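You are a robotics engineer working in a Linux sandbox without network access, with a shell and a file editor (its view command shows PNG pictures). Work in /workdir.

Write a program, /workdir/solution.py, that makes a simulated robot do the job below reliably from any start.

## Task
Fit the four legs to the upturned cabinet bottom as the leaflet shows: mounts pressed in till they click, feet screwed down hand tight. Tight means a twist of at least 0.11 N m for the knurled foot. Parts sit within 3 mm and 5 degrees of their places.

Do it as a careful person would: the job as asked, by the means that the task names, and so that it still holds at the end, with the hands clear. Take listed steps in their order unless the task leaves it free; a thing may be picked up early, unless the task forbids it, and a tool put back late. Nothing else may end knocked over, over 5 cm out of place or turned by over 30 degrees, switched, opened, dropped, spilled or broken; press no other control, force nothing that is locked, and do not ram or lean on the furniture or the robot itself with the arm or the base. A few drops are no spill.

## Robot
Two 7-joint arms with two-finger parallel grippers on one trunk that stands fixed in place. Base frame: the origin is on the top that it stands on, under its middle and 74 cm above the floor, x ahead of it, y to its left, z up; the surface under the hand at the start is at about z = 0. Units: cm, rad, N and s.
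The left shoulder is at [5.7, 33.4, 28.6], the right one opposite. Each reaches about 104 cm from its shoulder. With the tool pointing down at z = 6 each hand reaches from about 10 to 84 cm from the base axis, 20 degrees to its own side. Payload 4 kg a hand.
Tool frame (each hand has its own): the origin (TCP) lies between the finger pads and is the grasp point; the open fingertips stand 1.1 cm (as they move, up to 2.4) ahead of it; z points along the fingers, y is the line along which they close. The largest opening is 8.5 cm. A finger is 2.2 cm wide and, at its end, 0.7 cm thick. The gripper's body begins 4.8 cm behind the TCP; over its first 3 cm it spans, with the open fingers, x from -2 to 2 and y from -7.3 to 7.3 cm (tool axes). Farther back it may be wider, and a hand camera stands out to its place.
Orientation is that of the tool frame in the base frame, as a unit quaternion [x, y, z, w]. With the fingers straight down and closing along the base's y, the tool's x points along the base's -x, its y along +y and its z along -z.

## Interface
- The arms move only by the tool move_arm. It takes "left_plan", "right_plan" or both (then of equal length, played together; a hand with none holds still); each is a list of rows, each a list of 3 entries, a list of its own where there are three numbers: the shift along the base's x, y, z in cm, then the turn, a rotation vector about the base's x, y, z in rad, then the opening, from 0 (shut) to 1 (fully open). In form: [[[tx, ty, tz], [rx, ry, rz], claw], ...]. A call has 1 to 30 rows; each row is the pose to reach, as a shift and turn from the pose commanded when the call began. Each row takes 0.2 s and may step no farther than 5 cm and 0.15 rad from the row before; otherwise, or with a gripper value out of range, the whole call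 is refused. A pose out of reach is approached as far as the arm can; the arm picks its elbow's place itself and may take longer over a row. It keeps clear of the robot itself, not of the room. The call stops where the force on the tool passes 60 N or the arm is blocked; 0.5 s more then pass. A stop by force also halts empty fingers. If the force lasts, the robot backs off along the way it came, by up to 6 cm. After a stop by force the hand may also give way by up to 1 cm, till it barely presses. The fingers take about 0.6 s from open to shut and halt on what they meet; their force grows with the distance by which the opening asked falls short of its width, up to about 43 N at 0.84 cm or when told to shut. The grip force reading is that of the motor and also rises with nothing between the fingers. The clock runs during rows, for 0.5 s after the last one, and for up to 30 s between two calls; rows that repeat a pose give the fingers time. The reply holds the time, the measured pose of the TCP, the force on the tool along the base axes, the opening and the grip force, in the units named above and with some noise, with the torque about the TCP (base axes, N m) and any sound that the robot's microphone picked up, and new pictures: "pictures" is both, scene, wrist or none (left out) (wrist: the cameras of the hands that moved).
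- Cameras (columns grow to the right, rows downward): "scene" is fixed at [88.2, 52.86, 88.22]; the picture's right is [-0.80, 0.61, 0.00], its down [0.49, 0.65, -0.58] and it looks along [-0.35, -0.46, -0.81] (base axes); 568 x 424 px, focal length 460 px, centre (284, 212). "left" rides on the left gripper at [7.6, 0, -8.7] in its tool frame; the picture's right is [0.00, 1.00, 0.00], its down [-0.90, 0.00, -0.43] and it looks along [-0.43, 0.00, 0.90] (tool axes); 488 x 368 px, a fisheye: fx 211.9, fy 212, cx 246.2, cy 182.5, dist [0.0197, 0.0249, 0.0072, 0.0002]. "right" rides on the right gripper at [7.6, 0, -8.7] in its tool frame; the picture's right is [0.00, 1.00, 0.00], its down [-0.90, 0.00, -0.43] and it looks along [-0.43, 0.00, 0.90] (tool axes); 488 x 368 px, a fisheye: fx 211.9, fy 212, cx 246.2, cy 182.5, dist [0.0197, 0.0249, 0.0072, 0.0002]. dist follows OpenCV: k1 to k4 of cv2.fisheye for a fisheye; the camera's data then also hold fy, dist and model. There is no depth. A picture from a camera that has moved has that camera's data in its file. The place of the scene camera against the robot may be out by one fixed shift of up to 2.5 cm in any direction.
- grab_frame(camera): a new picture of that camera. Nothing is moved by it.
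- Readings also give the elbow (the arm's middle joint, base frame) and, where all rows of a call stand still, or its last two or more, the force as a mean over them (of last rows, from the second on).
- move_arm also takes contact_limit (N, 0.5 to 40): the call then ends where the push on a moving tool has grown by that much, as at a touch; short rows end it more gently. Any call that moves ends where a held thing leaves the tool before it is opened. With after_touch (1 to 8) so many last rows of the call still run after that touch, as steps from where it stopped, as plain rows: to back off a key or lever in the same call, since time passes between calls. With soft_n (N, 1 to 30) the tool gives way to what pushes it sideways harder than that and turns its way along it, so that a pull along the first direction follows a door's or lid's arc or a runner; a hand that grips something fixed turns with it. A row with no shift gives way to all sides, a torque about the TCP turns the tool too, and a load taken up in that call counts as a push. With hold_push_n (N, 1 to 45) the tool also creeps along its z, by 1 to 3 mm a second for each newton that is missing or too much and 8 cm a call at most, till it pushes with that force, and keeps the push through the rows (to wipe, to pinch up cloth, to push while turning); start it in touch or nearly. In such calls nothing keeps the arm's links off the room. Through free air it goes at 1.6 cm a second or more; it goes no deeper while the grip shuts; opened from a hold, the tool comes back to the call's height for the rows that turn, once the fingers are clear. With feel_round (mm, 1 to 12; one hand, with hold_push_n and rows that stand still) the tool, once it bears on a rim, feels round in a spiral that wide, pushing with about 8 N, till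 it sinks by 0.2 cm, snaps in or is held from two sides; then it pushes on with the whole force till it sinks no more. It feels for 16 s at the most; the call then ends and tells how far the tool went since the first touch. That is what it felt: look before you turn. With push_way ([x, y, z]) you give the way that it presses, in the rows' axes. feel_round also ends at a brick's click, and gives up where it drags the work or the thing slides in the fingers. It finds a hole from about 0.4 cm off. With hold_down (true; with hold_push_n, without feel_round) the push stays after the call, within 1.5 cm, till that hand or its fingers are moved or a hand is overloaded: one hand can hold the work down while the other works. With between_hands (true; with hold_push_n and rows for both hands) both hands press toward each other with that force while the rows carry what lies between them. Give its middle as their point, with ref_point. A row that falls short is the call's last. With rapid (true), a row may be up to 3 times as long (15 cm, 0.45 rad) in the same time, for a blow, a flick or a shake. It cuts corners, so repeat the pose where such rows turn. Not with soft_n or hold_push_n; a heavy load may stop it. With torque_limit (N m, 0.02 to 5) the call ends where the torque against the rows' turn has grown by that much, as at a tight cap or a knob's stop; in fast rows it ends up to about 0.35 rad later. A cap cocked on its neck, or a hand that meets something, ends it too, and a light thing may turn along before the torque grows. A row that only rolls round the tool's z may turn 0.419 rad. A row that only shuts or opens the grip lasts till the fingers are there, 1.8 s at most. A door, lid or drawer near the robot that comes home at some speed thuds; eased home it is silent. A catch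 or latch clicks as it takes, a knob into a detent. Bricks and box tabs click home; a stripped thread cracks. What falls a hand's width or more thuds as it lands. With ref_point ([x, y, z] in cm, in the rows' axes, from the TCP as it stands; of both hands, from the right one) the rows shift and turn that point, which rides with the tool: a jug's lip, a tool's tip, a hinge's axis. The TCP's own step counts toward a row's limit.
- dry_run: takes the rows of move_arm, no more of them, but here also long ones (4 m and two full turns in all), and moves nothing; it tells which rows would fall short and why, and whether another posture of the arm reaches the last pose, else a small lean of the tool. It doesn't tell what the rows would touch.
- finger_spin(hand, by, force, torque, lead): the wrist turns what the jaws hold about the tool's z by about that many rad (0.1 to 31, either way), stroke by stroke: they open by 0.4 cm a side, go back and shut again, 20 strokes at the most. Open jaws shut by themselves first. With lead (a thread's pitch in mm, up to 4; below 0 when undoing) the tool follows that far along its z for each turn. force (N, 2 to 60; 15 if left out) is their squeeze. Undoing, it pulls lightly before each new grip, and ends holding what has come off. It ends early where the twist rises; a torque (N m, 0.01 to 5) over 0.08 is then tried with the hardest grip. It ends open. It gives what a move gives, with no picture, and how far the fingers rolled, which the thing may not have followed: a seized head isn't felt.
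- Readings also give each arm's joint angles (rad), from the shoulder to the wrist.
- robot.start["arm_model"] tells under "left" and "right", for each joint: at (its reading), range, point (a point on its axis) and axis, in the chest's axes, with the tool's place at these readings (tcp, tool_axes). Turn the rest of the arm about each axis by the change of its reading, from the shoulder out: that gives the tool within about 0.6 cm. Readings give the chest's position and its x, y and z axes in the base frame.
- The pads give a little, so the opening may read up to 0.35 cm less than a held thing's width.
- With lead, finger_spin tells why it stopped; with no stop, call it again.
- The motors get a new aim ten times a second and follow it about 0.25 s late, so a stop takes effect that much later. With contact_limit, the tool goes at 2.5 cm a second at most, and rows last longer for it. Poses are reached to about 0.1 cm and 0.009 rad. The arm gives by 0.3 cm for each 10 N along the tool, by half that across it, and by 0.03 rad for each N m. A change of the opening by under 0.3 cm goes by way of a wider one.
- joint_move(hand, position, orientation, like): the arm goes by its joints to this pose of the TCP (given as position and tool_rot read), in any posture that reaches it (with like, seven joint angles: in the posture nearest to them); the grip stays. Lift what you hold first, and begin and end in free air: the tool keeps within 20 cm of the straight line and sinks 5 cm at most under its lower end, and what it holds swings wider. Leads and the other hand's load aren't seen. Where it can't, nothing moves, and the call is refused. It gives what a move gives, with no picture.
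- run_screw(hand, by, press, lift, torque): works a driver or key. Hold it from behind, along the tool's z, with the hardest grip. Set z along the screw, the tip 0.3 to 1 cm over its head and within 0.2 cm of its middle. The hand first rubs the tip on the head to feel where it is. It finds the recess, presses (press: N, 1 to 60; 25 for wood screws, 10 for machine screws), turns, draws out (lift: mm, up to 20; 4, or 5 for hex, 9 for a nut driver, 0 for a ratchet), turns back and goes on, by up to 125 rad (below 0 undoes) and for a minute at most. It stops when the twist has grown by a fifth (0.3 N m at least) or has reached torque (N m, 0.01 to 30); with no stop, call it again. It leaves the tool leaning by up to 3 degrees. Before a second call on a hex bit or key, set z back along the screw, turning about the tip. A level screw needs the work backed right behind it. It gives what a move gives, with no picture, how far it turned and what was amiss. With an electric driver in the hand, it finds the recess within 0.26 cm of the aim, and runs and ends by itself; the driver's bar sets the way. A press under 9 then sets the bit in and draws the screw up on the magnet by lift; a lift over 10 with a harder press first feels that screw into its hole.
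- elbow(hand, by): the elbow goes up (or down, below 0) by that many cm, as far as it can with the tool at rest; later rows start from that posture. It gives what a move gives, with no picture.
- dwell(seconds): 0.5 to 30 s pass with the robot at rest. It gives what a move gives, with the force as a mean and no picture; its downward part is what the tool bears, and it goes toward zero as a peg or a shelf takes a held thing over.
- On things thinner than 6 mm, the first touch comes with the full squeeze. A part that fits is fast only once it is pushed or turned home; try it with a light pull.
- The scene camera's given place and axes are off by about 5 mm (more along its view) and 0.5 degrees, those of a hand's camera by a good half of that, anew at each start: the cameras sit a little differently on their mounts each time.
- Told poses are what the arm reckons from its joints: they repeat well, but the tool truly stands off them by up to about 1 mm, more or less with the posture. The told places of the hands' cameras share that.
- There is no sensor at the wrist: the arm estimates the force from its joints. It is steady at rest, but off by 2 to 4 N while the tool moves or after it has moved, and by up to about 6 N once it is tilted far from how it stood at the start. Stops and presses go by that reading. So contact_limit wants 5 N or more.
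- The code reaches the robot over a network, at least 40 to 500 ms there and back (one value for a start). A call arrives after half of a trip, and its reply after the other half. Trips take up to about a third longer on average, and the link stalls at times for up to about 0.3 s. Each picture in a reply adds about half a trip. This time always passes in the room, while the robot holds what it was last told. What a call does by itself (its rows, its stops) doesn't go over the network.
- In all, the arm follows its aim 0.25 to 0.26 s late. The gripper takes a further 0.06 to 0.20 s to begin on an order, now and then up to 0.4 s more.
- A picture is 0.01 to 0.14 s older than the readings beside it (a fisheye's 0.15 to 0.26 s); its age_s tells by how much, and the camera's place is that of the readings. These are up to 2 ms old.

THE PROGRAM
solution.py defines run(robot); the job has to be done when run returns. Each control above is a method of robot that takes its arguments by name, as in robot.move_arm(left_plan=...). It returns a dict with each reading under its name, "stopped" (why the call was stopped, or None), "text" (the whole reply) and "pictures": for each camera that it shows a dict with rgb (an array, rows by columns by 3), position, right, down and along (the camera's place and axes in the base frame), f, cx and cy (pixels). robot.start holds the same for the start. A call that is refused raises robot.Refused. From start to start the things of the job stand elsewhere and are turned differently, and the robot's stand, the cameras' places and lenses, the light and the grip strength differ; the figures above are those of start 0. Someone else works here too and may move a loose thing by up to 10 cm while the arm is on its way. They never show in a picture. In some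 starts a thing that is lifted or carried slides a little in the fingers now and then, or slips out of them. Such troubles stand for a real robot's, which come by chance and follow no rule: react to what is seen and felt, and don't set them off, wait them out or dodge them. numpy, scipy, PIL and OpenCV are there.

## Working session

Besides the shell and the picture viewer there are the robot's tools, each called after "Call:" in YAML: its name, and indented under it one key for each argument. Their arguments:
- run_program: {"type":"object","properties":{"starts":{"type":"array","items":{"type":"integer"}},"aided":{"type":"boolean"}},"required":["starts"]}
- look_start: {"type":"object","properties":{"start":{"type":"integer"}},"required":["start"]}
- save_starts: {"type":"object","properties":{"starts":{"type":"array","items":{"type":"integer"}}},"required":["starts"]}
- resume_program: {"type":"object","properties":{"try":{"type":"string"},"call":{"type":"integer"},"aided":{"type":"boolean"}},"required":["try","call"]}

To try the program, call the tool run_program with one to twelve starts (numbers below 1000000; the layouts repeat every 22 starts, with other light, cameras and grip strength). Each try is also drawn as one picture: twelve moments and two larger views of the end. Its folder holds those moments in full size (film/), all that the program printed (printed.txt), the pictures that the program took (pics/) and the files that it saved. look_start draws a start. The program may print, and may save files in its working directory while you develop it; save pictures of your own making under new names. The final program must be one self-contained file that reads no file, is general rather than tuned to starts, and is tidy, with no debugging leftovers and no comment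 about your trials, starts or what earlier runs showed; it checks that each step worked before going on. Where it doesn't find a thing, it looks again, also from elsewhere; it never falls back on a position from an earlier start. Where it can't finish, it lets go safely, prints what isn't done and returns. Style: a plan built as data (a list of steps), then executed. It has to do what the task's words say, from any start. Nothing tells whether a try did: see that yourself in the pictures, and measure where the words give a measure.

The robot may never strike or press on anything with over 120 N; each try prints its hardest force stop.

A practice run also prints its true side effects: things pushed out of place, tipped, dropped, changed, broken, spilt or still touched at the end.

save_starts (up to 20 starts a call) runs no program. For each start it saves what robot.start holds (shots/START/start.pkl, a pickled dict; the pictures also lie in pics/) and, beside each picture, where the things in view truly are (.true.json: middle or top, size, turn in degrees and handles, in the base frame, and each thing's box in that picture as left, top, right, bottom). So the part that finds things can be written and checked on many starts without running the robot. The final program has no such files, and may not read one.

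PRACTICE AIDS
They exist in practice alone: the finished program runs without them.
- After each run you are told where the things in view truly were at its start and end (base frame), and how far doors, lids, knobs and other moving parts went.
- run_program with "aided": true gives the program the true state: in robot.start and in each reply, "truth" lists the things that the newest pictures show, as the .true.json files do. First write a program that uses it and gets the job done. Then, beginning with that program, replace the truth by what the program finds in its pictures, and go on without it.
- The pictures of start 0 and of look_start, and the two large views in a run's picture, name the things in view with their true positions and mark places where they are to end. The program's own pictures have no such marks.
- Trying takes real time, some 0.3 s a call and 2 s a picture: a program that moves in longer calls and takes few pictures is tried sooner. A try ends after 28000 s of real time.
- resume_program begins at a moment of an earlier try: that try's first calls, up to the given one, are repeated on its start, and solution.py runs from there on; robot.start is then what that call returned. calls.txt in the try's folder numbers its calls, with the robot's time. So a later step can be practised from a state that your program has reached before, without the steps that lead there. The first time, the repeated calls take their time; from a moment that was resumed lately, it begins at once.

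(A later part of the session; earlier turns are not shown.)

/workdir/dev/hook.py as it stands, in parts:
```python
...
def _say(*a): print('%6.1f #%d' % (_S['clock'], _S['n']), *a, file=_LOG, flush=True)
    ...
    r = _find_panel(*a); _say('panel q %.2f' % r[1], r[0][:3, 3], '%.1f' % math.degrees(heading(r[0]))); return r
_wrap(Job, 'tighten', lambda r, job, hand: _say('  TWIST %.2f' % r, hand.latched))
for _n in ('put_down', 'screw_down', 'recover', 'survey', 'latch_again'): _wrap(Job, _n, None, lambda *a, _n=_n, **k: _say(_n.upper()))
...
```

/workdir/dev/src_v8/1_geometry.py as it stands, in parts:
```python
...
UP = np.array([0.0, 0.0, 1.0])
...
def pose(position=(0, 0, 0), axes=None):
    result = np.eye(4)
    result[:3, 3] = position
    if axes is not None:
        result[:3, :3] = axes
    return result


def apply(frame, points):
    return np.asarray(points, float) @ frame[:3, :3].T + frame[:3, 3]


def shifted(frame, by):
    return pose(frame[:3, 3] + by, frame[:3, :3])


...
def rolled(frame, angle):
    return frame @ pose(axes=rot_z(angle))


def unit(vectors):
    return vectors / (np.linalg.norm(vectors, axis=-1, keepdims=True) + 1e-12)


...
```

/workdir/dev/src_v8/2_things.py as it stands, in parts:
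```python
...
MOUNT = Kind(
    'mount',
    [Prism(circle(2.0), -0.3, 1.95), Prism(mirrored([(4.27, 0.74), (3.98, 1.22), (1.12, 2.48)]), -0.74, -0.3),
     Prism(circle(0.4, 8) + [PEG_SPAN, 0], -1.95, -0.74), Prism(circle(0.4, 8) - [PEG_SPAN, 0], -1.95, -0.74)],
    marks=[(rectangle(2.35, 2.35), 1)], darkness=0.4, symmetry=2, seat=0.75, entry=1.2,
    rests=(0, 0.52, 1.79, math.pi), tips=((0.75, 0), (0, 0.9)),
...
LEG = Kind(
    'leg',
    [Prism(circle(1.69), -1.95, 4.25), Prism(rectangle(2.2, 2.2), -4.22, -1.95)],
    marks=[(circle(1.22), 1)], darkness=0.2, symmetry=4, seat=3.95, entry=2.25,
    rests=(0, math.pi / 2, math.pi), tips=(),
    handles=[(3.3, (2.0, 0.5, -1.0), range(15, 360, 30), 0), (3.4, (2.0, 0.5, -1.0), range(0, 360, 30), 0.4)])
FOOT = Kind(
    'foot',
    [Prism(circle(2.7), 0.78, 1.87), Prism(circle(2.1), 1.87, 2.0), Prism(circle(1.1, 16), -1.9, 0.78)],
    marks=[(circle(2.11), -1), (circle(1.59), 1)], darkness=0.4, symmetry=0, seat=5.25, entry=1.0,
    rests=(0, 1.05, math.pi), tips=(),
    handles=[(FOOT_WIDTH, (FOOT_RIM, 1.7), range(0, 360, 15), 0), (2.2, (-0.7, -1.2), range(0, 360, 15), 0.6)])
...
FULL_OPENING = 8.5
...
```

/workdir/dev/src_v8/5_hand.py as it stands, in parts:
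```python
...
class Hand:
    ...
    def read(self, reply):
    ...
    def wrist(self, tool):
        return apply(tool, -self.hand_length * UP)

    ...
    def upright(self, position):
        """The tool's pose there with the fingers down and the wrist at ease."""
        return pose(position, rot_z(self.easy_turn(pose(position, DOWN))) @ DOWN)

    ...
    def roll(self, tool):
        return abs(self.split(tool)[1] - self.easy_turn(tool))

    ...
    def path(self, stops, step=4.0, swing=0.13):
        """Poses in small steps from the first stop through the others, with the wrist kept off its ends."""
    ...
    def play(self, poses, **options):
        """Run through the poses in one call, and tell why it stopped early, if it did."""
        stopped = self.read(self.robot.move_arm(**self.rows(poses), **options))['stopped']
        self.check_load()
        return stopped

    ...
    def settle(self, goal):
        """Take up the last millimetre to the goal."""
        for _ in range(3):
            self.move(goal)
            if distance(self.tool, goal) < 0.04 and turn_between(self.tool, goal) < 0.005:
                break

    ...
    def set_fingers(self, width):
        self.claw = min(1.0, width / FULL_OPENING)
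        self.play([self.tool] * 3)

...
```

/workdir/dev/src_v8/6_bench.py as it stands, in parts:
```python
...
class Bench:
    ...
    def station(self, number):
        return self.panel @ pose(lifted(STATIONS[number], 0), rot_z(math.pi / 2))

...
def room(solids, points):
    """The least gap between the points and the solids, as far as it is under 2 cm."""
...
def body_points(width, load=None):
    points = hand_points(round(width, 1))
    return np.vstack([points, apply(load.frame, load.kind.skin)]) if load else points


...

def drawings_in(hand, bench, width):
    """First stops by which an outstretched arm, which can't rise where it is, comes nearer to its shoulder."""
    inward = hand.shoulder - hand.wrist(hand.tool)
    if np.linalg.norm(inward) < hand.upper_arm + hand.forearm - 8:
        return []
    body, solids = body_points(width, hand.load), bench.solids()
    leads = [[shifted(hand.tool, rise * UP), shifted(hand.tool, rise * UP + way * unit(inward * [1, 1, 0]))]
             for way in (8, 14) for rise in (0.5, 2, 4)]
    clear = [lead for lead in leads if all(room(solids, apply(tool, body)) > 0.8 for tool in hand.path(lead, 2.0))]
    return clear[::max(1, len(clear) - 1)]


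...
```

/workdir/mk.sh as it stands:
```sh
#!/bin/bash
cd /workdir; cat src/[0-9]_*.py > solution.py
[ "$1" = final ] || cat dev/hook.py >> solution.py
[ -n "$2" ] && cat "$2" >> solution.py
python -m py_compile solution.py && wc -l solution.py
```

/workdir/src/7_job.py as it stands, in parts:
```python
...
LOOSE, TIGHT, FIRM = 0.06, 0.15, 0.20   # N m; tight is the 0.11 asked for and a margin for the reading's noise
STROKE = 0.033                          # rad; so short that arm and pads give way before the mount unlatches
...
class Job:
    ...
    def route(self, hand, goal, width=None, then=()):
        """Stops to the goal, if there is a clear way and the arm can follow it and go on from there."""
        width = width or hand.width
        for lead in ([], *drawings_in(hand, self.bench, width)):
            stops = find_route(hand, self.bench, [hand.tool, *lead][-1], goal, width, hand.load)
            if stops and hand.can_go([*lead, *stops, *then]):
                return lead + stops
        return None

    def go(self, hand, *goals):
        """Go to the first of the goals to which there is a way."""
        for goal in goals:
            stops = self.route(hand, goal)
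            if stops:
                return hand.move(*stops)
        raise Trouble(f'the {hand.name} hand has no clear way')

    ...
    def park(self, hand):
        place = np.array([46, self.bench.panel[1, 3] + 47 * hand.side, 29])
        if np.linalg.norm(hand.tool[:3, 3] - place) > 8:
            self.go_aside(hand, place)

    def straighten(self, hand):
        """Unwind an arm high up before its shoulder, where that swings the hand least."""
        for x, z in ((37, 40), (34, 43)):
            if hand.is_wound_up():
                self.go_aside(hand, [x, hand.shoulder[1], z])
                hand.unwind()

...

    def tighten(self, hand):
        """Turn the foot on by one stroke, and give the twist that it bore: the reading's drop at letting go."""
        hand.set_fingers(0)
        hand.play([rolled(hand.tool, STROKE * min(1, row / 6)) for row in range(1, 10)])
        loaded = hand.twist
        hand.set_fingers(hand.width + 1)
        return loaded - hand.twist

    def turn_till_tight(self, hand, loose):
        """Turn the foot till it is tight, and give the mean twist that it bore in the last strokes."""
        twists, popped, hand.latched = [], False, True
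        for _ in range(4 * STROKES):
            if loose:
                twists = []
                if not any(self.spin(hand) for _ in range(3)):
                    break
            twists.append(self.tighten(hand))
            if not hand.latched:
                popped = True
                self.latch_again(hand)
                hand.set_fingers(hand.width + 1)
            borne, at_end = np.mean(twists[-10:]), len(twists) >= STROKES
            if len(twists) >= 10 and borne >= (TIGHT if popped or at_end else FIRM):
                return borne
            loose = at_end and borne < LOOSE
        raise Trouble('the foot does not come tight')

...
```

```bash
cd /workdir && python - <<'EOF'
def edit(p, pairs):
    s=open(p).read()
    for a,b in pairs:
        assert s.count(a)==1,a
        s=s.replace(a,b)
    open(p,'w').write(s)
edit('src/6_bench.py', [('''def drawings_in(hand, bench, width):
    """First stops by which an outstretched arm, which can't rise where it is, comes nearer to its shoulder."""
    inward = hand.shoulder - hand.wrist(hand.tool)
    if np.linalg.norm(inward) < hand.upper_arm + hand.forearm - 8:
        return []
    body, solids = body_points(width, hand.load), bench.solids()
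    leads = [[shifted(hand.tool, rise * UP), shifted(hand.tool, rise * UP + way * unit(inward * [1, 1, 0]))]
             for way in (8, 14) for rise in (0.5, 2, 4)]
    clear = [lead for lead in leads if all(room(solids, apply(tool, body)) > 0.8 for tool in hand.path(lead, 2.0))]
    return clear[::max(1, len(clear) - 1)]
''','''def ways_out(hand, bench, width):
    """First stops for an arm that can't rise where it is: a wound wrist turns back, an outstretched arm draws in."""
    def is_clear(stops, gap):
        return all(room(solids, apply(tool, body)) > gap for tool in hand.path(stops, 2.0))

    body, solids = body_points(width, hand.load), bench.solids()
    eased = rolled(hand.tool, -0.65 * hand.side * hand.joints[6])
    if abs(hand.joints[6]) > hand.ROLL_RANGE and is_clear([hand.tool, eased], 0.2):
        yield [eased]
    inward = hand.shoulder - hand.wrist(hand.tool)
    if np.linalg.norm(inward) > hand.upper_arm + hand.forearm - 8:
        leads = [[shifted(hand.tool, rise * UP), shifted(hand.tool, rise * UP + way * unit(inward * [1, 1, 0]))]
                 for way in (8, 14) for rise in (0.5, 2, 4)]
        clear = [lead for lead in leads if is_clear(lead, 0.8)]
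        yield from clear[::max(1, len(clear) - 1)]
''')])
edit('src/7_job.py', [("for lead in ([], *drawings_in(hand, self.bench, width)):", "for lead in itertools.chain([[]], ways_out(hand, self.bench, width)):"),
('''    def tighten(self, hand):
        """Turn the foot on by one stroke, and give the twist that it bore: the reading's drop at letting go."""
        hand.set_fingers(0)
        hand.play([rolled(hand.tool, STROKE * min(1, row / 6)) for row in range(1, 10)])
''','''    def tighten(self, hand, stroke):
        """Turn the foot on by one stroke, and give the twist that it bore: the reading's drop at letting go."""
        if hand.roll(hand.tool) > 1.5:
            hand.settle(hand.upright(hand.tool[:3, 3]))
        hand.set_fingers(0)
        hand.play([rolled(hand.tool, stroke * min(1, row / 6)) for row in range(1, 10)])
'''),
('''        twists, popped, hand.latched = [], False, True
''','''        twists, stroke, popped, hand.latched = [], STROKE, False, True
'''),
("self.tighten(hand))", "self.tighten(hand, stroke))"),
('''            if len(twists) >= 10 and borne >= (TIGHT if popped or at_end else FIRM):
                return borne
''','''            if len(twists) >= 10:
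                if borne >= (TIGHT if popped or at_end else FIRM):
                    return borne
                stroke = STROKE if popped or borne >= TIGHT else 1.2 * STROKE
''')])
edit('dev/hook.py', [("lambda r, job, hand: _say('  TWIST %.2f' % r, hand.latched)", "lambda r, job, hand, stroke: _say('  TWIST %.2f' % r, hand.latched, round(stroke, 3), hand.joints[6])")])
EOF
cat > dev/x6.py <<'EOF'

def run(robot):
    job = Job(robot); h = job.hands[1]; h.claw = h.width / FULL_OPENING
    b = job.bench; b.panel = pose([48, -2, 2.7]); b.board = pose([48, -2, 0])
    for k in range(4):
        for kind, z in ((MOUNT, 3.45), (LEG, 7.4), (FOOT, 11.1)):
            if kind is not FOOT or k < 2: b.fitted[kind, k] = np.linalg.inv(b.panel) @ shifted(b.station(k), (z - 2.7) * UP)
    print(h.tool[:3, 3], h.joints, h.width, [len(w) for w in ways_out(h, b, h.width)])
    job.park(h); print(h.tool[:3, 3], h.joints)
    job.straighten(h); print(h.tool[:3, 3], h.joints)
EOF
./mk.sh final dev/x6.py
```

```text
1560 solution.py
```

Call:
resume_program:
  try: "runs/033_start432"
  call: 563

```text
start 432: the program ran to its end; ended at 1262 s after 4 calls; force stops 0; side effects: none; picture: runs/035_start432/film.png
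truly, at the start (base frame, cm): cabinet leg middle [65.5, 23.6, 5.2], turned 110.0 degrees; cabinet leg middle [67.6, 35.4, 4.3], turned -77.0 degrees; cabinet leg middle [52.0, 26.2, 5.2], turned 7.0 degrees; cabinet leg middle [42.3, 40.4, 5.2], turned 25.0 degrees; leg mount middle [65.2, -27.7, 2.9], turned 87.0 degrees; leg mount middle [68.9, -38.1, 2.4], turned 92.0 degrees; leg mount middle [45.9, -27.0, 3.1], turned 180.0 degrees; leg mount middle [55.6, -42.2, 2.9], turned -60.0 degrees; knurled foot middle [35.5, -27.0, 3.1], turned 90.0 degrees; knurled foot middle [26.1, -27.7, 2.0], turned 94.0 degrees; knurled foot middle [45.1, 22.0, 2.9], turned 166.0 degrees; knurled foot middle [32.7, 24.5, 2.9], turned 148.0 degrees; cabinet bottom panel middle [48.0, -2.0, 1.8], turned 90.0 degrees; leg job board middle [48.5, -2.0, 1.9], turned 90.0 degrees; leg leaflet middle [20.2, -2.0, 13.3], turned 90.0 degrees
truly, at the end (base frame, cm): cabinet leg middle [57.2, -13.2, 7.5], turned 87.0 degrees; cabinet leg middle [38.8, 9.2, 7.5], turned -90.0 degrees; cabinet leg middle [57.2, 9.2, 7.5], turned -2.0 degrees; cabinet leg middle [38.8, -13.2, 7.5], turned 0.0 degrees; leg mount middle [57.2, -13.2, 3.5], turned 90.0 degrees; leg mount middle [38.8, 9.2, 3.5], turned -90.0 degrees; leg mount middle [57.2, 9.2, 3.5], turned 90.0 degrees; leg mount middle [38.8, -13.2, 3.5], turned -90.0 degrees; knurled foot middle [57.2, -13.2, 11.1], turned 113.0 degrees; knurled foot middle [26.1, -27.7, 2.0], turned 94.0 degrees; knurled foot middle [57.2, 9.2, 11.1], turned 150.0 degrees; knurled foot middle [32.7, 24.5, 2.9], turned 148.0 degrees; crew t-shirt middle [36.9, -61.7, 4.6], its own corners (two of the hem, then the upper outer ends) [[23.6, -62.1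, 0.6], [37.7, -60.2, 0.5], [27.4, -71.9, 0.8], [28.9, -56.2, 0.5]], the middle of its top edge [50.2, -64.9, 1.3], 14% lying open; washing tray middle [23.0, -63.5, 2.5], turned 90.0 degrees
[56.84  9.07 16.27] [-0.019, 1.503, -2.056, 1.297, 1.674, 2.049, 3.063] 8.0 [1]
[45.93 44.96 29.04] [-1.08, 0.606, -1.328, 1.555, 0.592, 1.45, -0.262]
[45.93 44.96 29.04] [-1.08, 0.606, -1.328, 1.555, 0.592, 1.45, -0.262]
```

```bash
cd /workdir && ./mk.sh && rm -rf dev/src_v8 && cp -r src dev/src_v8
```

```text
1647 solution.py
```

Call:
run_program:
  starts: [432,431,434,435,436,437,438,439,440,441,442,443]
  aided: true

```text
start 432: the program ran to its end; ended at 2011 s after 860 calls; force stops 0; side effects: none; picture: runs/036_start432/film.png
truly, at the start (base frame, cm): cabinet leg middle [65.5, 23.6, 5.2], turned 110.0 degrees; cabinet leg middle [67.6, 35.4, 4.3], turned -77.0 degrees; cabinet leg middle [52.0, 26.2, 5.2], turned 7.0 degrees; cabinet leg middle [42.3, 40.4, 5.2], turned 25.0 degrees; leg mount middle [65.2, -27.7, 2.9], turned 87.0 degrees; leg mount middle [68.9, -38.1, 2.4], turned 92.0 degrees; leg mount middle [45.9, -27.0, 3.1], turned 180.0 degrees; leg mount middle [55.6, -42.2, 2.9], turned -60.0 degrees; knurled foot middle [35.5, -27.0, 3.1], turned 90.0 degrees; knurled foot middle [26.1, -27.7, 2.0], turned 94.0 degrees; knurled foot middle [45.1, 22.0, 2.9], turned 166.0 degrees; knurled foot middle [32.7, 24.5, 2.9], turned 148.0 degrees; cabinet bottom panel middle [48.0, -2.0, 1.8], turned 90.0 degrees; leg job board middle [48.5, -2.0, 1.9], turned 90.0 degrees; leg leaflet middle [20.2, -2.0, 13.3], turned 90.0 degrees
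truly, at the end (base frame, cm): cabinet leg middle [57.2, -13.2, 7.5], turned 88.0 degrees; cabinet leg middle [38.8, 9.2, 7.5], turned -92.0 degrees; cabinet leg middle [57.2, 9.2, 7.5], turned -3.0 degrees; cabinet leg middle [38.8, -13.2, 7.5], turned -2.0 degrees; leg mount middle [57.2, -13.2, 3.5], turned 90.0 degrees; leg mount middle [38.8, 9.2, 3.5], turned -90.0 degrees; leg mount middle [57.2, 9.2, 3.5], turned 90.0 degrees; leg mount middle [38.8, -13.2, 3.5], turned -90.0 degrees; knurled foot middle [57.2, -13.2, 11.1], turned 32.0 degrees; knurled foot middle [38.8, -13.2, 11.1], turned -172.0 degrees; knurled foot middle [57.2, 9.2, 11.1], turned 125.0 degrees; knurled foot middle [38.8, 9.2, 11.1], turned 113.0 degrees; crew t-shirt middle [36.9, -61.7, 4.6], its own corners (two of the hem, then the upper outer ends) [[23.6, -62.1, 0.6], [37.7, -60.2, 0.5], [27.4, -71.9, 0.8], [28.9, -56.2, 0.5]], the middle of its top edge [50.2, -64.9, 1.3], 14% lying open; washing tray middle [23.0, -63.5, 2.5], turned 90.0 degrees
press in mount 3: the mount slipped out of the right hand
Foot 1 is down and bore a twist of 0.16 N m.
Foot 2 is down and bore a twist of 0.20 N m.
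Foot 3 is down and bore a twist of 0.18 N m.
Foot 4 is down and bore a twist of 0.20 N m.
All four legs are fitted.

start 431: the program ran to its end; ended at 1602 s after 646 calls; force stops 0; side effects: none; picture: runs/036_start431/film.png
truly, at the start (base frame, cm): cabinet leg middle [44.4, 39.3, 5.2], turned 59.0 degrees; cabinet leg middle [72.3, 4.6, 4.3], turned 105.0 degrees; cabinet leg middle [69.3, 28.2, 5.2], turned 52.0 degrees; cabinet leg middle [62.9, 39.7, 5.2], turned -118.0 degrees; leg mount middle [62.7, -27.0, 3.1], turned 180.0 degrees; leg mount middle [70.3, -39.2, 2.4], turned 23.0 degrees; leg mount middle [50.9, -27.0, 3.1], turned 180.0 degrees; leg mount middle [54.6, -34.8, 3.0], turned -24.0 degrees; knurled foot middle [43.3, -43.3, 2.9], turned -60.0 degrees; knurled foot middle [30.7, -37.2, 2.0], turned -66.0 degrees; knurled foot middle [50.4, 21.4, 2.9], turned 92.0 degrees; knurled foot middle [34.6, 33.3, 1.9], turned -132.0 degrees; cabinet bottom panel middle [53.0, -2.0, 1.8], turned 90.0 degrees; leg job board middle [53.5, -2.0, 1.9], turned 90.0 degrees; leg leaflet middle [21.3, -4.2, 13.3], turned 89.0 degrees
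truly, at the end (base frame, cm): cabinet leg middle [43.8, -13.2, 7.5], turned -3.0 degrees; cabinet leg middle [62.2, -13.2, 7.5], turned -2.0 degrees; cabinet leg middle [62.2, 9.2, 7.5], turned -2.0 degrees; cabinet leg middle [43.8, 9.2, 7.5], turned 178.0 degrees; leg mount middle [62.2, -13.2, 3.5], turned 90.0 degrees; leg mount middle [43.8, 9.2, 3.5], turned 90.0 degrees; leg mount middle [62.2, 9.2, 3.5], turned 90.0 degrees; leg mount middle [43.8, -13.2, 3.5], turned -90.0 degrees; knurled foot middle [62.2, -13.2, 11.1], turned 28.0 degrees; knurled foot middle [43.8, -13.2, 11.1], turned -12.0 degrees; knurled foot middle [62.2, 9.2, 11.1], turned 79.0 degrees; knurled foot middle [43.8, 9.2, 11.1], turned 9.0 degrees; crew t-shirt middle [41.9, -61.7, 4.6], its own corners (two of the hem, then the upper outer ends) [[28.6, -62.1, 0.6], [42.7, -60.2, 0.5], [32.4, -71.9, 0.8], [33.9, -56.2, 0.5]], the middle of its top edge [55.2, -64.9, 1.3], 14% lying open; washing tray middle [28.0, -63.5, 2.5], turned 90.0 degrees; crew t-shirt middle [14.1, -65.3, 4.6], its own corners (two of the hem, then the upper outer ends) [[27.3, -65.0, 0.6], [13.3, -66.8, 0.5], [23.6, -55.1, 0.8], [22.1, -70.9, 0.5]], the middle of its top edge [0.8, -62.1, 1.3], 14% lying open
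Foot 1 is down and bore a twist of 0.21 N m.
Foot 2 is down and bore a twist of 0.20 N m.
Foot 3 is down and bore a twist of 0.20 N m.
Foot 4 is down and bore a twist of 0.21 N m.
All four legs are fitted.

start 434: the program ran to its end; ended at 2147 s after 859 calls; force stops 0; side effects: none; picture: runs/036_start434/film.png
truly, at the start (base frame, cm): cabinet leg middle [37.2, 35.5, 5.2], turned -62.0 degrees; cabinet leg middle [69.1, 36.7, 5.2], turned 115.0 degrees; cabinet leg middle [48.0, 44.0, 5.2], turned -109.0 degrees; cabinet leg middle [52.8, 31.4, 5.2], turned -52.0 degrees; leg mount middle [60.8, -21.6, 3.1], turned 74.0 degrees; leg mount middle [70.6, -30.7, 2.4], turned -74.0 degrees; leg mount middle [50.9, -22.0, 3.1], turned -180.0 degrees; leg mount middle [49.2, -37.6, 2.9], turned -33.0 degrees; knurled foot middle [39.4, -37.3, 2.9], turned -84.0 degrees; knurled foot middle [32.1, -22.8, 2.0], turned -108.0 degrees; knurled foot middle [41.1, 27.5, 3.0], turned 88.0 degrees; knurled foot middle [57.1, 45.7, 2.9], turned -92.0 degrees; leg leaflet middle [23.1, 5.1, 13.3], turned 91.0 degrees; cabinet bottom panel middle [53.0, 3.0, 1.8], turned 90.0 degrees; leg job board middle [53.5, 3.0, 1.9], turned 90.0 degrees
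truly, at the end (base frame, cm): cabinet leg middle [43.8, -8.2, 7.5], turned 178.0 degrees; cabinet leg middle [62.2, 14.2, 7.5], turned 88.0 degrees; cabinet leg middle [43.8, 14.2, 7.5], turned 178.0 degrees; cabinet leg middle [62.2, -8.2, 7.5], turned -92.0 degrees; leg mount middle [62.2, -8.2, 3.5], turned 90.0 degrees; leg mount middle [43.8, 14.2, 3.5], turned -90.0 degrees; leg mount middle [62.2, 14.2, 3.5], turned 90.0 degrees; leg mount middle [43.8, -8.2, 3.5], turned -90.0 degrees; knurled foot middle [43.8, -8.2, 11.1], turned -102.0 degrees; knurled foot middle [62.2, -8.2, 11.1], turned -130.0 degrees; knurled foot middle [62.2, 14.2, 11.1], turned 69.0 degrees; knurled foot middle [43.8, 14.2, 11.1], turned -171.0 degrees; crew t-shirt middle [41.9, -56.7, 4.6], its own corners (two of the hem, then the upper outer ends) [[28.6, -57.1, 0.6], [42.7, -55.2, 0.5], [32.4, -66.9, 0.8], [33.9, -51.2, 0.5]], the middle of its top edge [55.2, -59.9, 1.3], 14% lying open; washing tray middle [28.0, -58.5, 2.5], turned 90.0 degrees; crew t-shirt middle [14.1, -60.3, 4.6], its own corners (two of the hem, then the upper outer ends) [[27.4, -59.9, 0.6], [13.3, -61.8, 0.5], [23.6, -50.1, 0.8], [22.1, -65.8, 0.5]], the middle of its top edge [0.8, -57.1, 1.3], 14% lying open
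put in leg 3: the leg slipped out of the left hand
Foot 1 is down and bore a twist of 0.21 N m.
Foot 2 is down and bore a twist of 0.20 N m.
Foot 3 is down and bore a twist of 0.15 N m.
screw on foot 4: the leg is not where it was
Foot 4 is down and bore a twist of 0.17 N m.
All four legs are fitted.

start 435: the program ran to its end; ended at 1737 s after 722 calls; force stops 0; side effects: none; picture: runs/036_start435/film.png
truly, at the start (base frame, cm): cabinet leg middle [29.5, 26.0, 4.3], turned -96.0 degrees; cabinet leg middle [64.3, 21.6, 5.2], turned -176.0 degrees; cabinet leg middle [48.5, 27.8, 5.2], turned 83.0 degrees; cabinet leg middle [45.3, 40.7, 5.2], turned -54.0 degrees; leg mount middle [46.8, -28.0, 3.1], turned 105.0 degrees; leg mount middle [67.3, -32.5, 2.0], turned 77.0 degrees; leg mount middle [58.1, -43.1, 2.9], turned -56.0 degrees; leg mount middle [45.9, -36.5, 3.1], turned 180.0 degrees; knurled foot middle [27.7, -28.8, 2.0], turned -71.0 degrees; knurled foot middle [35.9, -43.6, 2.9], turned -163.0 degrees; knurled foot middle [36.6, 20.9, 3.0], turned 86.0 degrees; knurled foot middle [57.4, 39.8, 2.9], turned 150.0 degrees; leg leaflet middle [18.8, -0.1, 13.3], turned 88.0 degrees; cabinet bottom panel middle [48.0, -2.0, 1.8], turned 90.0 degrees; leg job board middle [48.5, -2.0, 1.9], turned 90.0 degrees
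truly, at the end (base frame, cm): cabinet leg middle [38.8, -13.2, 7.5], turned 178.0 degrees; cabinet leg middle [57.2, -13.2, 7.5], turned -92.0 degrees; cabinet leg middle [57.2, 9.2, 7.5], turned 87.0 degrees; cabinet leg middle [38.8, 9.2, 7.5], turned -92.0 degrees; leg mount middle [57.2, -13.2, 3.5], turned 90.0 degrees; leg mount middle [57.2, 9.2, 3.5], turned 90.0 degrees; leg mount middle [38.8, 9.2, 3.5], turned -89.0 degrees; leg mount middle [38.8, -13.2, 3.5], turned 90.0 degrees; knurled foot middle [57.2, -13.2, 11.1], turned -44.0 degrees; knurled foot middle [38.8, -13.2, 11.1], turned -167.0 degrees; knurled foot middle [57.2, 9.2, 11.1], turned 16.0 degrees; knurled foot middle [38.8, 9.2, 11.1], turned 109.0 degrees; crew t-shirt middle [36.9, -61.7, 4.6], its own corners (two of the hem, then the upper outer ends) [[23.6, -62.1, 0.6], [37.7, -60.2, 0.5], [27.4, -71.9, 0.8], [28.9, -56.2, 0.5]], the middle of its top edge [50.2, -64.9, 1.3], 14% lying open; washing tray middle [23.0, -63.5, 2.5], turned 90.0 degrees
Foot 1 is down and bore a twist of 0.20 N m.
Foot 2 is down and bore a twist of 0.20 N m.
Foot 3 is down and bore a twist of 0.21 N m.
Foot 4 is down and bore a twist of 0.16 N m.
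All four legs are fitted.

start 436: the program ran to its end; ended at 1953 s after 817 calls; force stops 0; side effects: none; picture: runs/036_start436/film.png
truly, at the start (base frame, cm): cabinet leg middle [67.6, 9.4, 4.3], turned 67.0 degrees; cabinet leg middle [53.8, 41.0, 5.2], turned 56.0 degrees; cabinet leg middle [23.2, 23.0, 1.6], turned 92.0 degrees; cabinet leg middle [46.2, 41.1, 5.2], turned 127.0 degrees; leg mount middle [57.7, -27.0, 3.1], turned 180.0 degrees; leg mount middle [59.2, -32.8, 2.8], turned 0.0 degrees; leg mount middle [45.9, -27.0, 3.1], turned 180.0 degrees; leg mount middle [59.9, -46.2, 2.4], turned -117.0 degrees; knurled foot middle [29.0, -34.2, 2.0], turned 15.0 degrees; knurled foot middle [38.1, -42.9, 2.9], turned -10.0 degrees; knurled foot middle [45.6, 24.3, 2.9], turned -177.0 degrees; knurled foot middle [38.4, 41.0, 2.9], turned 75.0 degrees; cabinet bottom panel middle [48.0, -2.0, 1.8], turned 90.0 degrees; leg job board middle [48.5, -2.0, 1.9], turned 90.0 degrees; leg leaflet middle [18.3, -3.5, 13.3], turned 94.0 degrees; crew t-shirt middle [36.9, -61.7, 4.6], its own corners (two of the hem, then the upper outer ends) [[23.6, -62.1, 0.6], [37.7, -60.2, 0.5], [27.4, -71.9, 0.8], [28.9, -56.2, 0.5]], the middle of its top edge [50.2, -64.9, 1.3], 14% lying open
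truly, at the end (base frame, cm): cabinet leg middle [57.2, -13.2, 7.5], turned -93.0 degrees; cabinet leg middle [57.2, 9.2, 7.5], turned -2.0 degrees; cabinet leg middle [38.8, -13.2, 7.5], turned -93.0 degrees; cabinet leg middle [38.8, 9.2, 7.5], turned 88.0 degrees; leg mount middle [57.2, -13.2, 3.5], turned 90.0 degrees; leg mount middle [38.8, -13.2, 3.5], turned -90.0 degrees; leg mount middle [57.2, 9.2, 3.5], turned 90.0 degrees; leg mount middle [38.8, 9.2, 3.5], turned -90.0 degrees; knurled foot middle [57.2, -13.2, 11.1], turned 49.0 degrees; knurled foot middle [38.8, -13.2, 11.1], turned 60.0 degrees; knurled foot middle [57.2, 9.2, 11.1], turned 149.0 degrees; knurled foot middle [38.8, 9.2, 11.1], turned 45.0 degrees; crew t-shirt middle [36.9, -61.7, 4.6], its own corners (two of the hem, then the upper outer ends) [[23.6, -62.1, 0.6], [37.7, -60.2, 0.5], [27.4, -71.9, 0.8], [28.9, -56.2, 0.5]], the middle of its top edge [50.2, -64.9, 1.3], 14% lying open; washing tray middle [23.0, -63.5, 2.5], turned 90.0 degrees
Foot 1 is down and bore a twist of 0.17 N m.
Foot 2 is down and bore a twist of 0.20 N m.
Foot 3 is down and bore a twist of 0.17 N m.
Foot 4 is down and bore a twist of 0.20 N m.
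All four legs are fitted.

start 437: the program ran to its end; ended at 2244 s after 1012 calls; force stops 0; side effects: none; picture: runs/036_start437/film.png
truly, at the start (base frame, cm): cabinet leg middle [68.0, 43.3, 5.2], turned 15.0 degrees; cabinet leg middle [53.4, 42.0, 5.2], turned -85.0 degrees; cabinet leg middle [70.1, 34.4, 5.2], turned -132.0 degrees; cabinet leg middle [73.7, 19.0, 4.3], turned 141.0 degrees; leg mount middle [64.7, -40.2, 2.4], turned 142.0 degrees; leg mount middle [62.5, -27.0, 2.9], turned 165.0 degrees; leg mount middle [30.8, -32.8, 2.0], turned 134.0 degrees; leg mount middle [50.9, -31.5, 3.1], turned 180.0 degrees; knurled foot middle [67.2, -18.6, 2.9], turned 176.0 degrees; knurled foot middle [43.9, -22.3, 3.0], turned -126.0 degrees; knurled foot middle [45.2, 31.7, 2.9], turned 106.0 degrees; knurled foot middle [34.6, 29.9, 1.9], turned 74.0 degrees; leg leaflet middle [21.0, -2.1, 13.3], turned 98.0 degrees; cabinet bottom panel middle [53.0, 3.0, 1.8], turned 90.0 degrees; leg job board middle [53.5, 3.0, 1.9], turned 90.0 degrees
truly, at the end (base frame, cm): cabinet leg middle [43.8, 14.2, 7.5], turned -2.0 degrees; cabinet leg middle [43.8, -8.2, 7.5], turned 178.0 degrees; cabinet leg middle [62.2, 14.2, 7.5], turned 89.0 degrees; cabinet leg middle [62.2, -8.2, 7.5], turned 87.0 degrees; leg mount middle [43.8, 14.2, 3.5], turned 90.0 degrees; leg mount middle [62.2, -8.2, 3.5], turned 90.0 degrees; leg mount middle [43.8, -8.2, 3.5], turned 90.0 degrees; leg mount middle [62.2, 14.2, 3.5], turned 90.0 degrees; knurled foot middle [62.2, -8.2, 11.1], turned 148.0 degrees; knurled foot middle [43.8, -8.2, 11.1], turned -76.0 degrees; knurled foot middle [62.2, 14.2, 11.1], turned 169.0 degrees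; knurled foot middle [43.8, 14.2, 11.1], turned -142.0 degrees; crew t-shirt middle [41.9, -56.7, 4.6], its own corners (two of the hem, then the upper outer ends) [[28.6, -57.1, 0.6], [42.7, -55.2, 0.5], [32.4, -66.9, 0.8], [33.9, -51.2, 0.5]], the middle of its top edge [55.2, -59.9, 1.3], 14% lying open; washing tray middle [28.0, -58.5, 2.5], turned 90.0 degrees; crew t-shirt middle [14.1, -60.3, 4.6], its own corners (two of the hem, then the upper outer ends) [[27.3, -60.0, 0.6], [13.3, -61.8, 0.5], [23.6, -50.1, 0.8], [22.1, -65.9, 0.5]], the middle of its top edge [0.8, -57.1, 1.3], 14% lying open
press in mount 4: the mount is no longer where it was
put in leg 2: the leg slipped out of the left hand
Foot 1 is down and bore a twist of 0.22 N m.
Foot 2 is down and bore a twist of 0.15 N m.
Foot 3 is down and bore a twist of 0.17 N m.
Foot 4 is down and bore a twist of 0.20 N m.
All four legs are fitted.

start 438: the program ran to its end; ended at 1652 s after 706 calls; force stops 0; side effects: none; picture: runs/036_start438/film.png
truly, at the start (base frame, cm): cabinet leg middle [60.4, 31.8, 5.2], turned 137.0 degrees; cabinet leg middle [58.0, 44.4, 5.2], turned -140.0 degrees; cabinet leg middle [70.2, 34.5, 5.2], turned 96.0 degrees; cabinet leg middle [68.7, 44.5, 5.2], turned -5.0 degrees; leg mount middle [71.1, -23.3, 2.4], turned -66.0 degrees; leg mount middle [62.7, -31.5, 3.1], turned 180.0 degrees; leg mount middle [53.5, -21.9, 3.1], turned 122.0 degrees; leg mount middle [50.9, -31.5, 3.1], turned 180.0 degrees; knurled foot middle [30.7, -24.6, 2.0], turned -118.0 degrees; knurled foot middle [32.8, -35.7, 2.0], turned -93.0 degrees; knurled foot middle [40.9, 45.5, 2.9], turned 167.0 degrees; knurled foot middle [41.6, 36.2,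 3.0], turned -11.0 degrees; leg leaflet middle [21.1, 3.4, 13.3], turned 97.0 degrees; cabinet bottom panel middle [53.0, 3.0, 1.8], turned 90.0 degrees; leg job board middle [53.5, 3.0, 1.9], turned 90.0 degrees
truly, at the end (base frame, cm): cabinet leg middle [62.2, -8.2, 7.5], turned 88.0 degrees; cabinet leg middle [43.8, -8.2, 7.5], turned 177.0 degrees; cabinet leg middle [62.2, 14.2, 7.5], turned 88.0 degrees; cabinet leg middle [43.8, 14.2, 7.5], turned -92.0 degrees; leg mount middle [62.2, 14.2, 3.5], turned -90.0 degrees; leg mount middle [43.8, 14.2, 3.5], turned 90.0 degrees; leg mount middle [62.2, -8.2, 3.5], turned 90.0 degrees; leg mount middle [43.8, -8.2, 3.5], turned 90.0 degrees; knurled foot middle [62.2, -8.2, 11.1], turned -95.0 degrees; knurled foot middle [43.8, -8.2, 11.1], turned -47.0 degrees; knurled foot middle [43.8, 14.2, 11.1], turned 119.0 degrees; knurled foot middle [62.2, 14.2, 11.1], turned -71.0 degrees; crew t-shirt middle [41.9, -56.7, 4.6], its own corners (two of the hem, then the upper outer ends) [[28.6, -57.1, 0.6], [42.7, -55.2, 0.5], [32.4, -66.9, 0.8], [33.9, -51.2, 0.5]], the middle of its top edge [55.2, -59.9, 1.3], 14% lying open; washing tray middle [28.0, -58.5, 2.5], turned 90.0 degrees; crew t-shirt middle [14.1, -60.3, 4.6], its own corners (two of the hem, then the upper outer ends) [[27.3, -60.0, 0.6], [13.3, -61.8, 0.5], [23.6, -50.1, 0.8], [22.1, -65.9, 0.5]], the middle of its top edge [0.8, -57.1, 1.3], 14% lying open
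Foot 1 is down and bore a twist of 0.22 N m.
Foot 2 is down and bore a twist of 0.17 N m.
Foot 3 is down and bore a twist of 0.20 N m.
Foot 4 is down and bore a twist of 0.21 N m.
All four legs are fitted.

start 439: the program ran to its end; ended at 1935 s after 726 calls; force stops 0; side effects: none; picture: runs/036_start439/film.png
truly, at the start (base frame, cm): cabinet leg middle [67.4, 27.1, 4.3], turned 123.0 degrees; cabinet leg middle [58.5, 26.6, 5.2], turned -133.0 degrees; cabinet leg middle [65.3, 4.5, 5.2], turned -156.0 degrees; cabinet leg middle [45.4, 39.7, 5.2], turned -108.0 degrees; leg mount middle [47.3, -40.7, 2.8], turned 15.0 degrees; leg mount middle [65.2, -28.9, 2.4], turned 24.0 degrees; leg mount middle [45.9, -27.0, 3.1], turned 180.0 degrees; leg mount middle [61.4, -45.3, 2.4], turned 87.0 degrees; knurled foot middle [26.2, -34.2, 2.0], turned -119.0 degrees; knurled foot middle [35.5, -36.5, 3.1], turned 90.0 degrees; knurled foot middle [31.9, 32.7, 2.9], turned -79.0 degrees; knurled foot middle [32.5, 24.0, 2.9], turned 21.0 degrees; cabinet bottom panel middle [48.0, -2.0, 1.8], turned 90.0 degrees; leg job board middle [48.5, -2.0, 1.9], turned 90.0 degrees; leg leaflet middle [18.2, -2.8, 13.3], turned 93.0 degrees
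truly, at the end (base frame, cm): cabinet leg middle [38.8, -13.2, 7.5], turned 87.0 degrees; cabinet leg middle [57.2, 9.2, 7.5], turned 177.0 degrees; cabinet leg middle [57.2, -13.2, 7.5], turned 88.0 degrees; cabinet leg middle [38.8, 9.2, 7.5], turned 177.0 degrees; leg mount middle [38.8, -13.2, 3.5], turned -90.0 degrees; leg mount middle [57.2, -13.2, 3.5], turned 90.0 degrees; leg mount middle [57.2, 9.2, 3.5], turned 90.0 degrees; leg mount middle [38.8, 9.2, 3.5], turned 90.0 degrees; knurled foot middle [38.8, -13.2, 11.1], turned -61.0 degrees; knurled foot middle [57.2, -13.2, 11.1], turned 140.0 degrees; knurled foot middle [38.8, 9.2, 11.1], turned -111.0 degrees; knurled foot middle [57.2, 9.2, 11.1], turned 18.0 degrees; crew t-shirt middle [36.9, -61.7, 4.6], its own corners (two of the hem, then the upper outer ends) [[23.6, -62.1, 0.6], [37.7, -60.2, 0.5], [27.4, -71.9, 0.8], [28.9, -56.2, 0.5]], the middle of its top edge [50.2, -64.9, 1.3], 14% lying open; washing tray middle [23.0, -63.5, 2.5], turned 90.0 degrees
Foot 1 is down and bore a twist of 0.15 N m.
Foot 2 is down and bore a twist of 0.22 N m.
Foot 3 is down and bore a twist of 0.20 N m.
Foot 4 is down and bore a twist of 0.21 N m.
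All four legs are fitted.

start 440: the program ran to its end; ended at 2059 s after 829 calls; force stops 0; side effects: none; picture: runs/036_start440/film.png
truly, at the start (base frame, cm): cabinet leg middle [37.4, 31.0, 5.2], turned 36.0 degrees; cabinet leg middle [63.3, 30.7, 5.2], turned 87.0 degrees; cabinet leg middle [68.6, 23.7, 5.2], turned 92.0 degrees; cabinet leg middle [47.0, 46.4, 5.2], turned 87.0 degrees; leg mount middle [71.0, -23.2, 2.0], turned -90.0 degrees; leg mount middle [69.9, -33.5, 2.9], turned 85.0 degrees; leg mount middle [54.1, -27.4, 2.8], turned -12.0 degrees; leg mount middle [51.4, -37.9, 2.9], turned 0.0 degrees; knurled foot middle [40.5, -22.0, 3.1], turned 90.0 degrees; knurled foot middle [33.9, -26.8, 2.0], turned 0.0 degrees; knurled foot middle [51.0, 38.9, 2.9], turned -39.0 degrees; knurled foot middle [36.7, 41.5, 2.9], turned -62.0 degrees; leg leaflet middle [20.5, 4.2, 13.3], turned 89.0 degrees; cabinet bottom panel middle [53.0, 3.0, 1.8], turned 90.0 degrees; leg job board middle [53.5, 3.0, 1.9], turned 90.0 degrees
truly, at the end (base frame, cm): cabinet leg middle [43.8, -8.2, 7.5], turned -2.0 degrees; cabinet leg middle [62.2, 14.2, 7.5], turned 87.0 degrees; cabinet leg middle [62.2, -8.2, 7.5], turned 87.0 degrees; cabinet leg middle [43.8, 14.2, 7.5], turned -3.0 degrees; leg mount middle [62.2, -8.2, 3.5], turned -90.0 degrees; leg mount middle [43.8, 14.2, 3.5], turned 90.0 degrees; leg mount middle [62.2, 14.2, 3.5], turned -90.0 degrees; leg mount middle [43.8, -8.2, 3.5], turned -90.0 degrees; knurled foot middle [62.2, -8.2, 11.1], turned 136.0 degrees; knurled foot middle [43.8, -8.2, 11.1], turned 53.0 degrees; knurled foot middle [62.2, 14.2, 11.1], turned -55.0 degrees; knurled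 foot middle [43.8, 14.2, 11.1], turned -104.0 degrees; crew t-shirt middle [41.9, -56.7, 4.6], its own corners (two of the hem, then the upper outer ends) [[28.6, -57.1, 0.6], [42.7, -55.2, 0.5], [32.4, -66.9, 0.8], [33.9, -51.2, 0.5]], the middle of its top edge [55.2, -59.9, 1.3], 14% lying open; washing tray middle [28.0, -58.5, 2.5], turned 90.0 degrees; crew t-shirt middle [14.1, -60.3, 4.6], its own corners (two of the hem, then the upper outer ends) [[27.3, -60.0, 0.6], [13.3, -61.8, 0.5], [23.6, -50.1, 0.8], [22.1, -65.9, 0.5]], the middle of its top edge [0.8, -57.1, 1.3], 14% lying open
Foot 1 is down and bore a twist of 0.21 N m.
Foot 2 is down and bore a twist of 0.16 N m.
Foot 3 is down and bore a twist of 0.16 N m.
Foot 4 is down and bore a twist of 0.20 N m.
All four legs are fitted.

start 441: the program ran to its end; ended at 1932 s after 704 calls; force stops 0; side effects: none; picture: runs/036_start441/film.png
truly, at the start (base frame, cm): cabinet leg middle [44.4, 38.6, 5.2], turned 121.0 degrees; cabinet leg middle [55.6, 40.4, 5.2], turned -74.0 degrees; cabinet leg middle [32.8, 24.8, 4.3], turned 70.0 degrees; cabinet leg middle [72.8, 4.8, 4.3], turned 17.0 degrees; leg mount middle [70.1, -26.0, 2.4], turned 113.0 degrees; leg mount middle [63.5, -42.4, 2.9], turned -115.0 degrees; leg mount middle [50.9, -27.0, 3.1], turned 180.0 degrees; leg mount middle [48.7, -42.4, 2.9], turned 105.0 degrees; knurled foot middle [32.4, -31.8, 2.0], turned 172.0 degrees; knurled foot middle [38.6, -43.6, 2.9], turned 68.0 degrees; knurled foot middle [58.8, 21.4, 2.9], turned -95.0 degrees; knurled foot middle [66.6, 39.7, 2.9], turned 88.0 degrees; cabinet bottom panel middle [53.0, -2.0, 1.8], turned 90.0 degrees; leg job board middle [53.5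, -2.0, 1.9], turned 90.0 degrees; leg leaflet middle [20.6, -3.8, 13.3], turned 80.0 degrees; crew t-shirt middle [41.9, -61.7, 4.6], its own corners (two of the hem, then the upper outer ends) [[28.6, -62.1, 0.6], [42.7, -60.2, 0.5], [32.4, -71.9, 0.8], [33.9, -56.2, 0.5]], the middle of its top edge [55.2, -64.9, 1.3], 14% lying open
truly, at the end (base frame, cm): cabinet leg middle [43.8, 9.2, 7.5], turned 88.0 degrees; cabinet leg middle [62.2, 9.2, 7.5], turned -93.0 degrees; cabinet leg middle [43.8, -13.2, 7.5], turned -3.0 degrees; cabinet leg middle [62.2, -13.2, 7.5], turned -92.0 degrees; leg mount middle [62.2, -13.2, 3.5], turned 90.0 degrees; leg mount middle [43.8, 9.2, 3.5], turned -90.0 degrees; leg mount middle [62.2, 9.2, 3.5], turned 90.0 degrees; leg mount middle [43.8, -13.2, 3.5], turned 90.0 degrees; knurled foot middle [43.8, -13.2, 11.1], turned -130.0 degrees; knurled foot middle [43.8, 9.2, 11.1], turned 95.0 degrees; knurled foot middle [62.2, -13.2, 11.1], turned -162.0 degrees; knurled foot middle [62.2, 9.2, 11.1], turned 54.0 degrees; crew t-shirt middle [41.9, -61.7, 4.6], its own corners (two of the hem, then the upper outer ends) [[28.6, -62.1, 0.6], [42.7, -60.2, 0.5], [32.4, -71.9, 0.8], [33.9, -56.2, 0.5]], the middle of its top edge [55.2, -64.9, 1.3], 14% lying open; washing tray middle [28.0, -63.5, 2.5], turned 90.0 degrees; crew t-shirt middle [14.1, -65.3, 4.6], its own corners (two of the hem, then the upper outer ends) [[27.3, -65.0, 0.6], [13.3, -66.8, 0.5], [23.6, -55.1, 0.8], [22.1, -70.9, 0.5]], the middle of its top edge [0.8, -62.1, 1.3], 14% lying open
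Foot 1 is down and bore a twist of 0.22 N m.
Foot 2 is down and bore a twist of 0.20 N m.
Foot 3 is down and bore a twist of 0.20 N m.
Foot 4 is down and bore a twist of 0.15 N m.
All four legs are fitted.

start 442: the program ran to its end; ended at 2004 s after 781 calls; force stops 0; side effects: none; picture: runs/036_start442/film.png
truly, at the start (base frame, cm): cabinet leg middle [68.9, 19.8, 5.2], turned -109.0 degrees; cabinet leg middle [68.5, 34.6, 5.2], turned 92.0 degrees; cabinet leg middle [28.4, 31.8, 1.6], turned 80.0 degrees; cabinet leg middle [42.5, 39.3, 5.2], turned 150.0 degrees; leg mount middle [71.3, -11.0, 2.0], turned -89.0 degrees; leg mount middle [66.2, -36.7, 3.1], turned -54.0 degrees; leg mount middle [50.9, -27.0, 3.1], turned 180.0 degrees; leg mount middle [48.8, -35.8, 3.1], turned -70.0 degrees; knurled foot middle [40.5, -27.0, 3.1], turned 90.0 degrees; knurled foot middle [37.1, -36.6, 3.0], turned -152.0 degrees; knurled foot middle [58.6, 31.7, 2.9], turned -83.0 degrees; knurled foot middle [46.8, 28.0, 3.0], turned 33.0 degrees; cabinet bottom panel middle [53.0, -2.0, 1.8], turned 90.0 degrees; leg job board middle [53.5, -2.0, 1.9], turned 90.0 degrees; leg leaflet middle [24.7, -3.7, 13.3], turned 90.0 degrees
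truly, at the end (base frame, cm): cabinet leg middle [62.2, -13.2, 7.5], turned -92.0 degrees; cabinet leg middle [62.2, 9.2, 7.5], turned 88.0 degrees; cabinet leg middle [43.8, -13.2, 7.5], turned 178.0 degrees; cabinet leg middle [43.8, 9.2, 7.5], turned 88.0 degrees; leg mount middle [62.2, -13.2, 3.5], turned -90.0 degrees; leg mount middle [43.8, 9.2, 3.5], turned -90.0 degrees; leg mount middle [62.2, 9.2, 3.5], turned 90.0 degrees; leg mount middle [43.8, -13.2, 3.5], turned -90.0 degrees; knurled foot middle [62.2, -13.2, 11.1], turned 51.0 degrees; knurled foot middle [43.8, -13.2, 11.1], turned -109.0 degrees; knurled foot middle [43.8, 9.2, 11.1], turned -41.0 degrees; knurled foot middle [62.2, 9.2, 11.1], turned 69.0 degrees; crew t-shirt middle [41.9, -61.7, 4.6], its own corners (two of the hem, then the upper outer ends) [[28.6, -62.1, 0.6], [42.7, -60.2, 0.5], [32.4, -71.9, 0.8], [33.9, -56.2, 0.5]], the middle of its top edge [55.2, -64.9, 1.3], 14% lying open; washing tray middle [28.0, -63.5, 2.5], turned 90.0 degrees; crew t-shirt middle [14.1, -65.3, 4.6], its own corners (two of the hem, then the upper outer ends) [[27.3, -65.0, 0.6], [13.3, -66.8, 0.5], [23.6, -55.1, 0.8], [22.1, -70.9, 0.5]], the middle of its top edge [0.8, -62.1, 1.3], 14% lying open
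Foot 1 is down and bore a twist of 0.15 N m.
screw on foot 2: the foot is no longer where it was
Foot 2 is down and bore a twist of 0.21 N m.
Foot 3 is down and bore a twist of 0.17 N m.
Foot 4 is down and bore a twist of 0.21 N m.
All four legs are fitted.

start 443: the program ran to its end; ended at 1709 s after 701 calls; force stops 0; side effects: none; picture: runs/036_start443/film.png
truly, at the start (base frame, cm): cabinet leg middle [73.3, 3.4, 4.3], turned 83.0 degrees; cabinet leg middle [70.2, 20.7, 5.2], turned 39.0 degrees; cabinet leg middle [70.3, 29.9, 5.2], turned 45.0 degrees; cabinet leg middle [38.9, 30.2, 5.2], turned 144.0 degrees; leg mount middle [71.7, -27.0, 2.2], turned -73.0 degrees; leg mount middle [62.7, -40.1, 2.8], turned -175.0 degrees; leg mount middle [61.4, -27.7, 3.1], turned 85.0 degrees; leg mount middle [50.9, -36.5, 3.1], turned -180.0 degrees; knurled foot middle [33.5, -27.7, 1.9], turned -136.0 degrees; knurled foot middle [34.4, -40.9, 2.0], turned -54.0 degrees; knurled foot middle [43.3, 39.4, 2.9], turned -25.0 degrees; knurled foot middle [52.2, 39.8, 2.9], turned -117.0 degrees; leg leaflet middle [25.2, -2.0, 13.3], turned 90.0 degrees; cabinet bottom panel middle [53.0, -2.0, 1.8], turned 90.0 degrees; leg job board middle [53.5, -2.0, 1.9], turned 90.0 degrees; crew t-shirt middle [41.9, -61.7, 4.6], its own corners (two of the hem, then the upper outer ends) [[28.6, -62.1, 0.6], [42.7, -60.2, 0.5], [32.4, -71.9, 0.8], [33.9, -56.2, 0.5]], the middle of its top edge [55.2, -64.9, 1.3], 14% lying open
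truly, at the end (base frame, cm): cabinet leg middle [62.2, -13.2, 7.5], turned -2.0 degrees; cabinet leg middle [62.1, 9.2, 7.5], turned -2.0 degrees; cabinet leg middle [43.7, 9.2, 7.5], turned -2.0 degrees; cabinet leg middle [43.8, -13.2, 7.5], turned 88.0 degrees; leg mount middle [62.1, 9.2, 3.5], turned 90.0 degrees; leg mount middle [43.7, 9.2, 3.5], turned -90.0 degrees; leg mount middle [62.2, -13.2, 3.5], turned 91.0 degrees; leg mount middle [43.8, -13.2, 3.5], turned 90.0 degrees; knurled foot middle [62.2, -13.2, 11.1], turned 151.0 degrees; knurled foot middle [43.8, -13.2, 11.1], turned -1.0 degrees; knurled foot middle [43.7, 9.2, 11.1], turned -46.0 degrees; knurled foot middle [62.1, 9.2, 11.1], turned -148.0 degrees; crew t-shirt middle [41.9, -61.7, 4.6], its own corners (two of the hem, then the upper outer ends) [[28.6, -62.1, 0.6], [42.7, -60.2, 0.5], [32.4, -71.9, 0.8], [33.9, -56.2, 0.5]], the middle of its top edge [55.2, -64.9, 1.3], 14% lying open; washing tray middle [28.0, -63.5, 2.5], turned 90.0 degrees; crew t-shirt middle [14.1, -65.3, 4.6], its own corners (two of the hem, then the upper outer ends) [[27.4, -64.9, 0.6], [13.3, -66.8, 0.5], [23.6, -55.1, 0.8], [22.1, -70.8, 0.5]], the middle of its top edge [0.8, -62.1, 1.3], 14% lying open
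Foot 1 is down and bore a twist of 0.21 N m.
Foot 2 is down and bore a twist of 0.20 N m.
Foot 3 is down and bore a twist of 0.20 N m.
Foot 4 is down and bore a twist of 0.20 N m.
All four legs are fitted.
```

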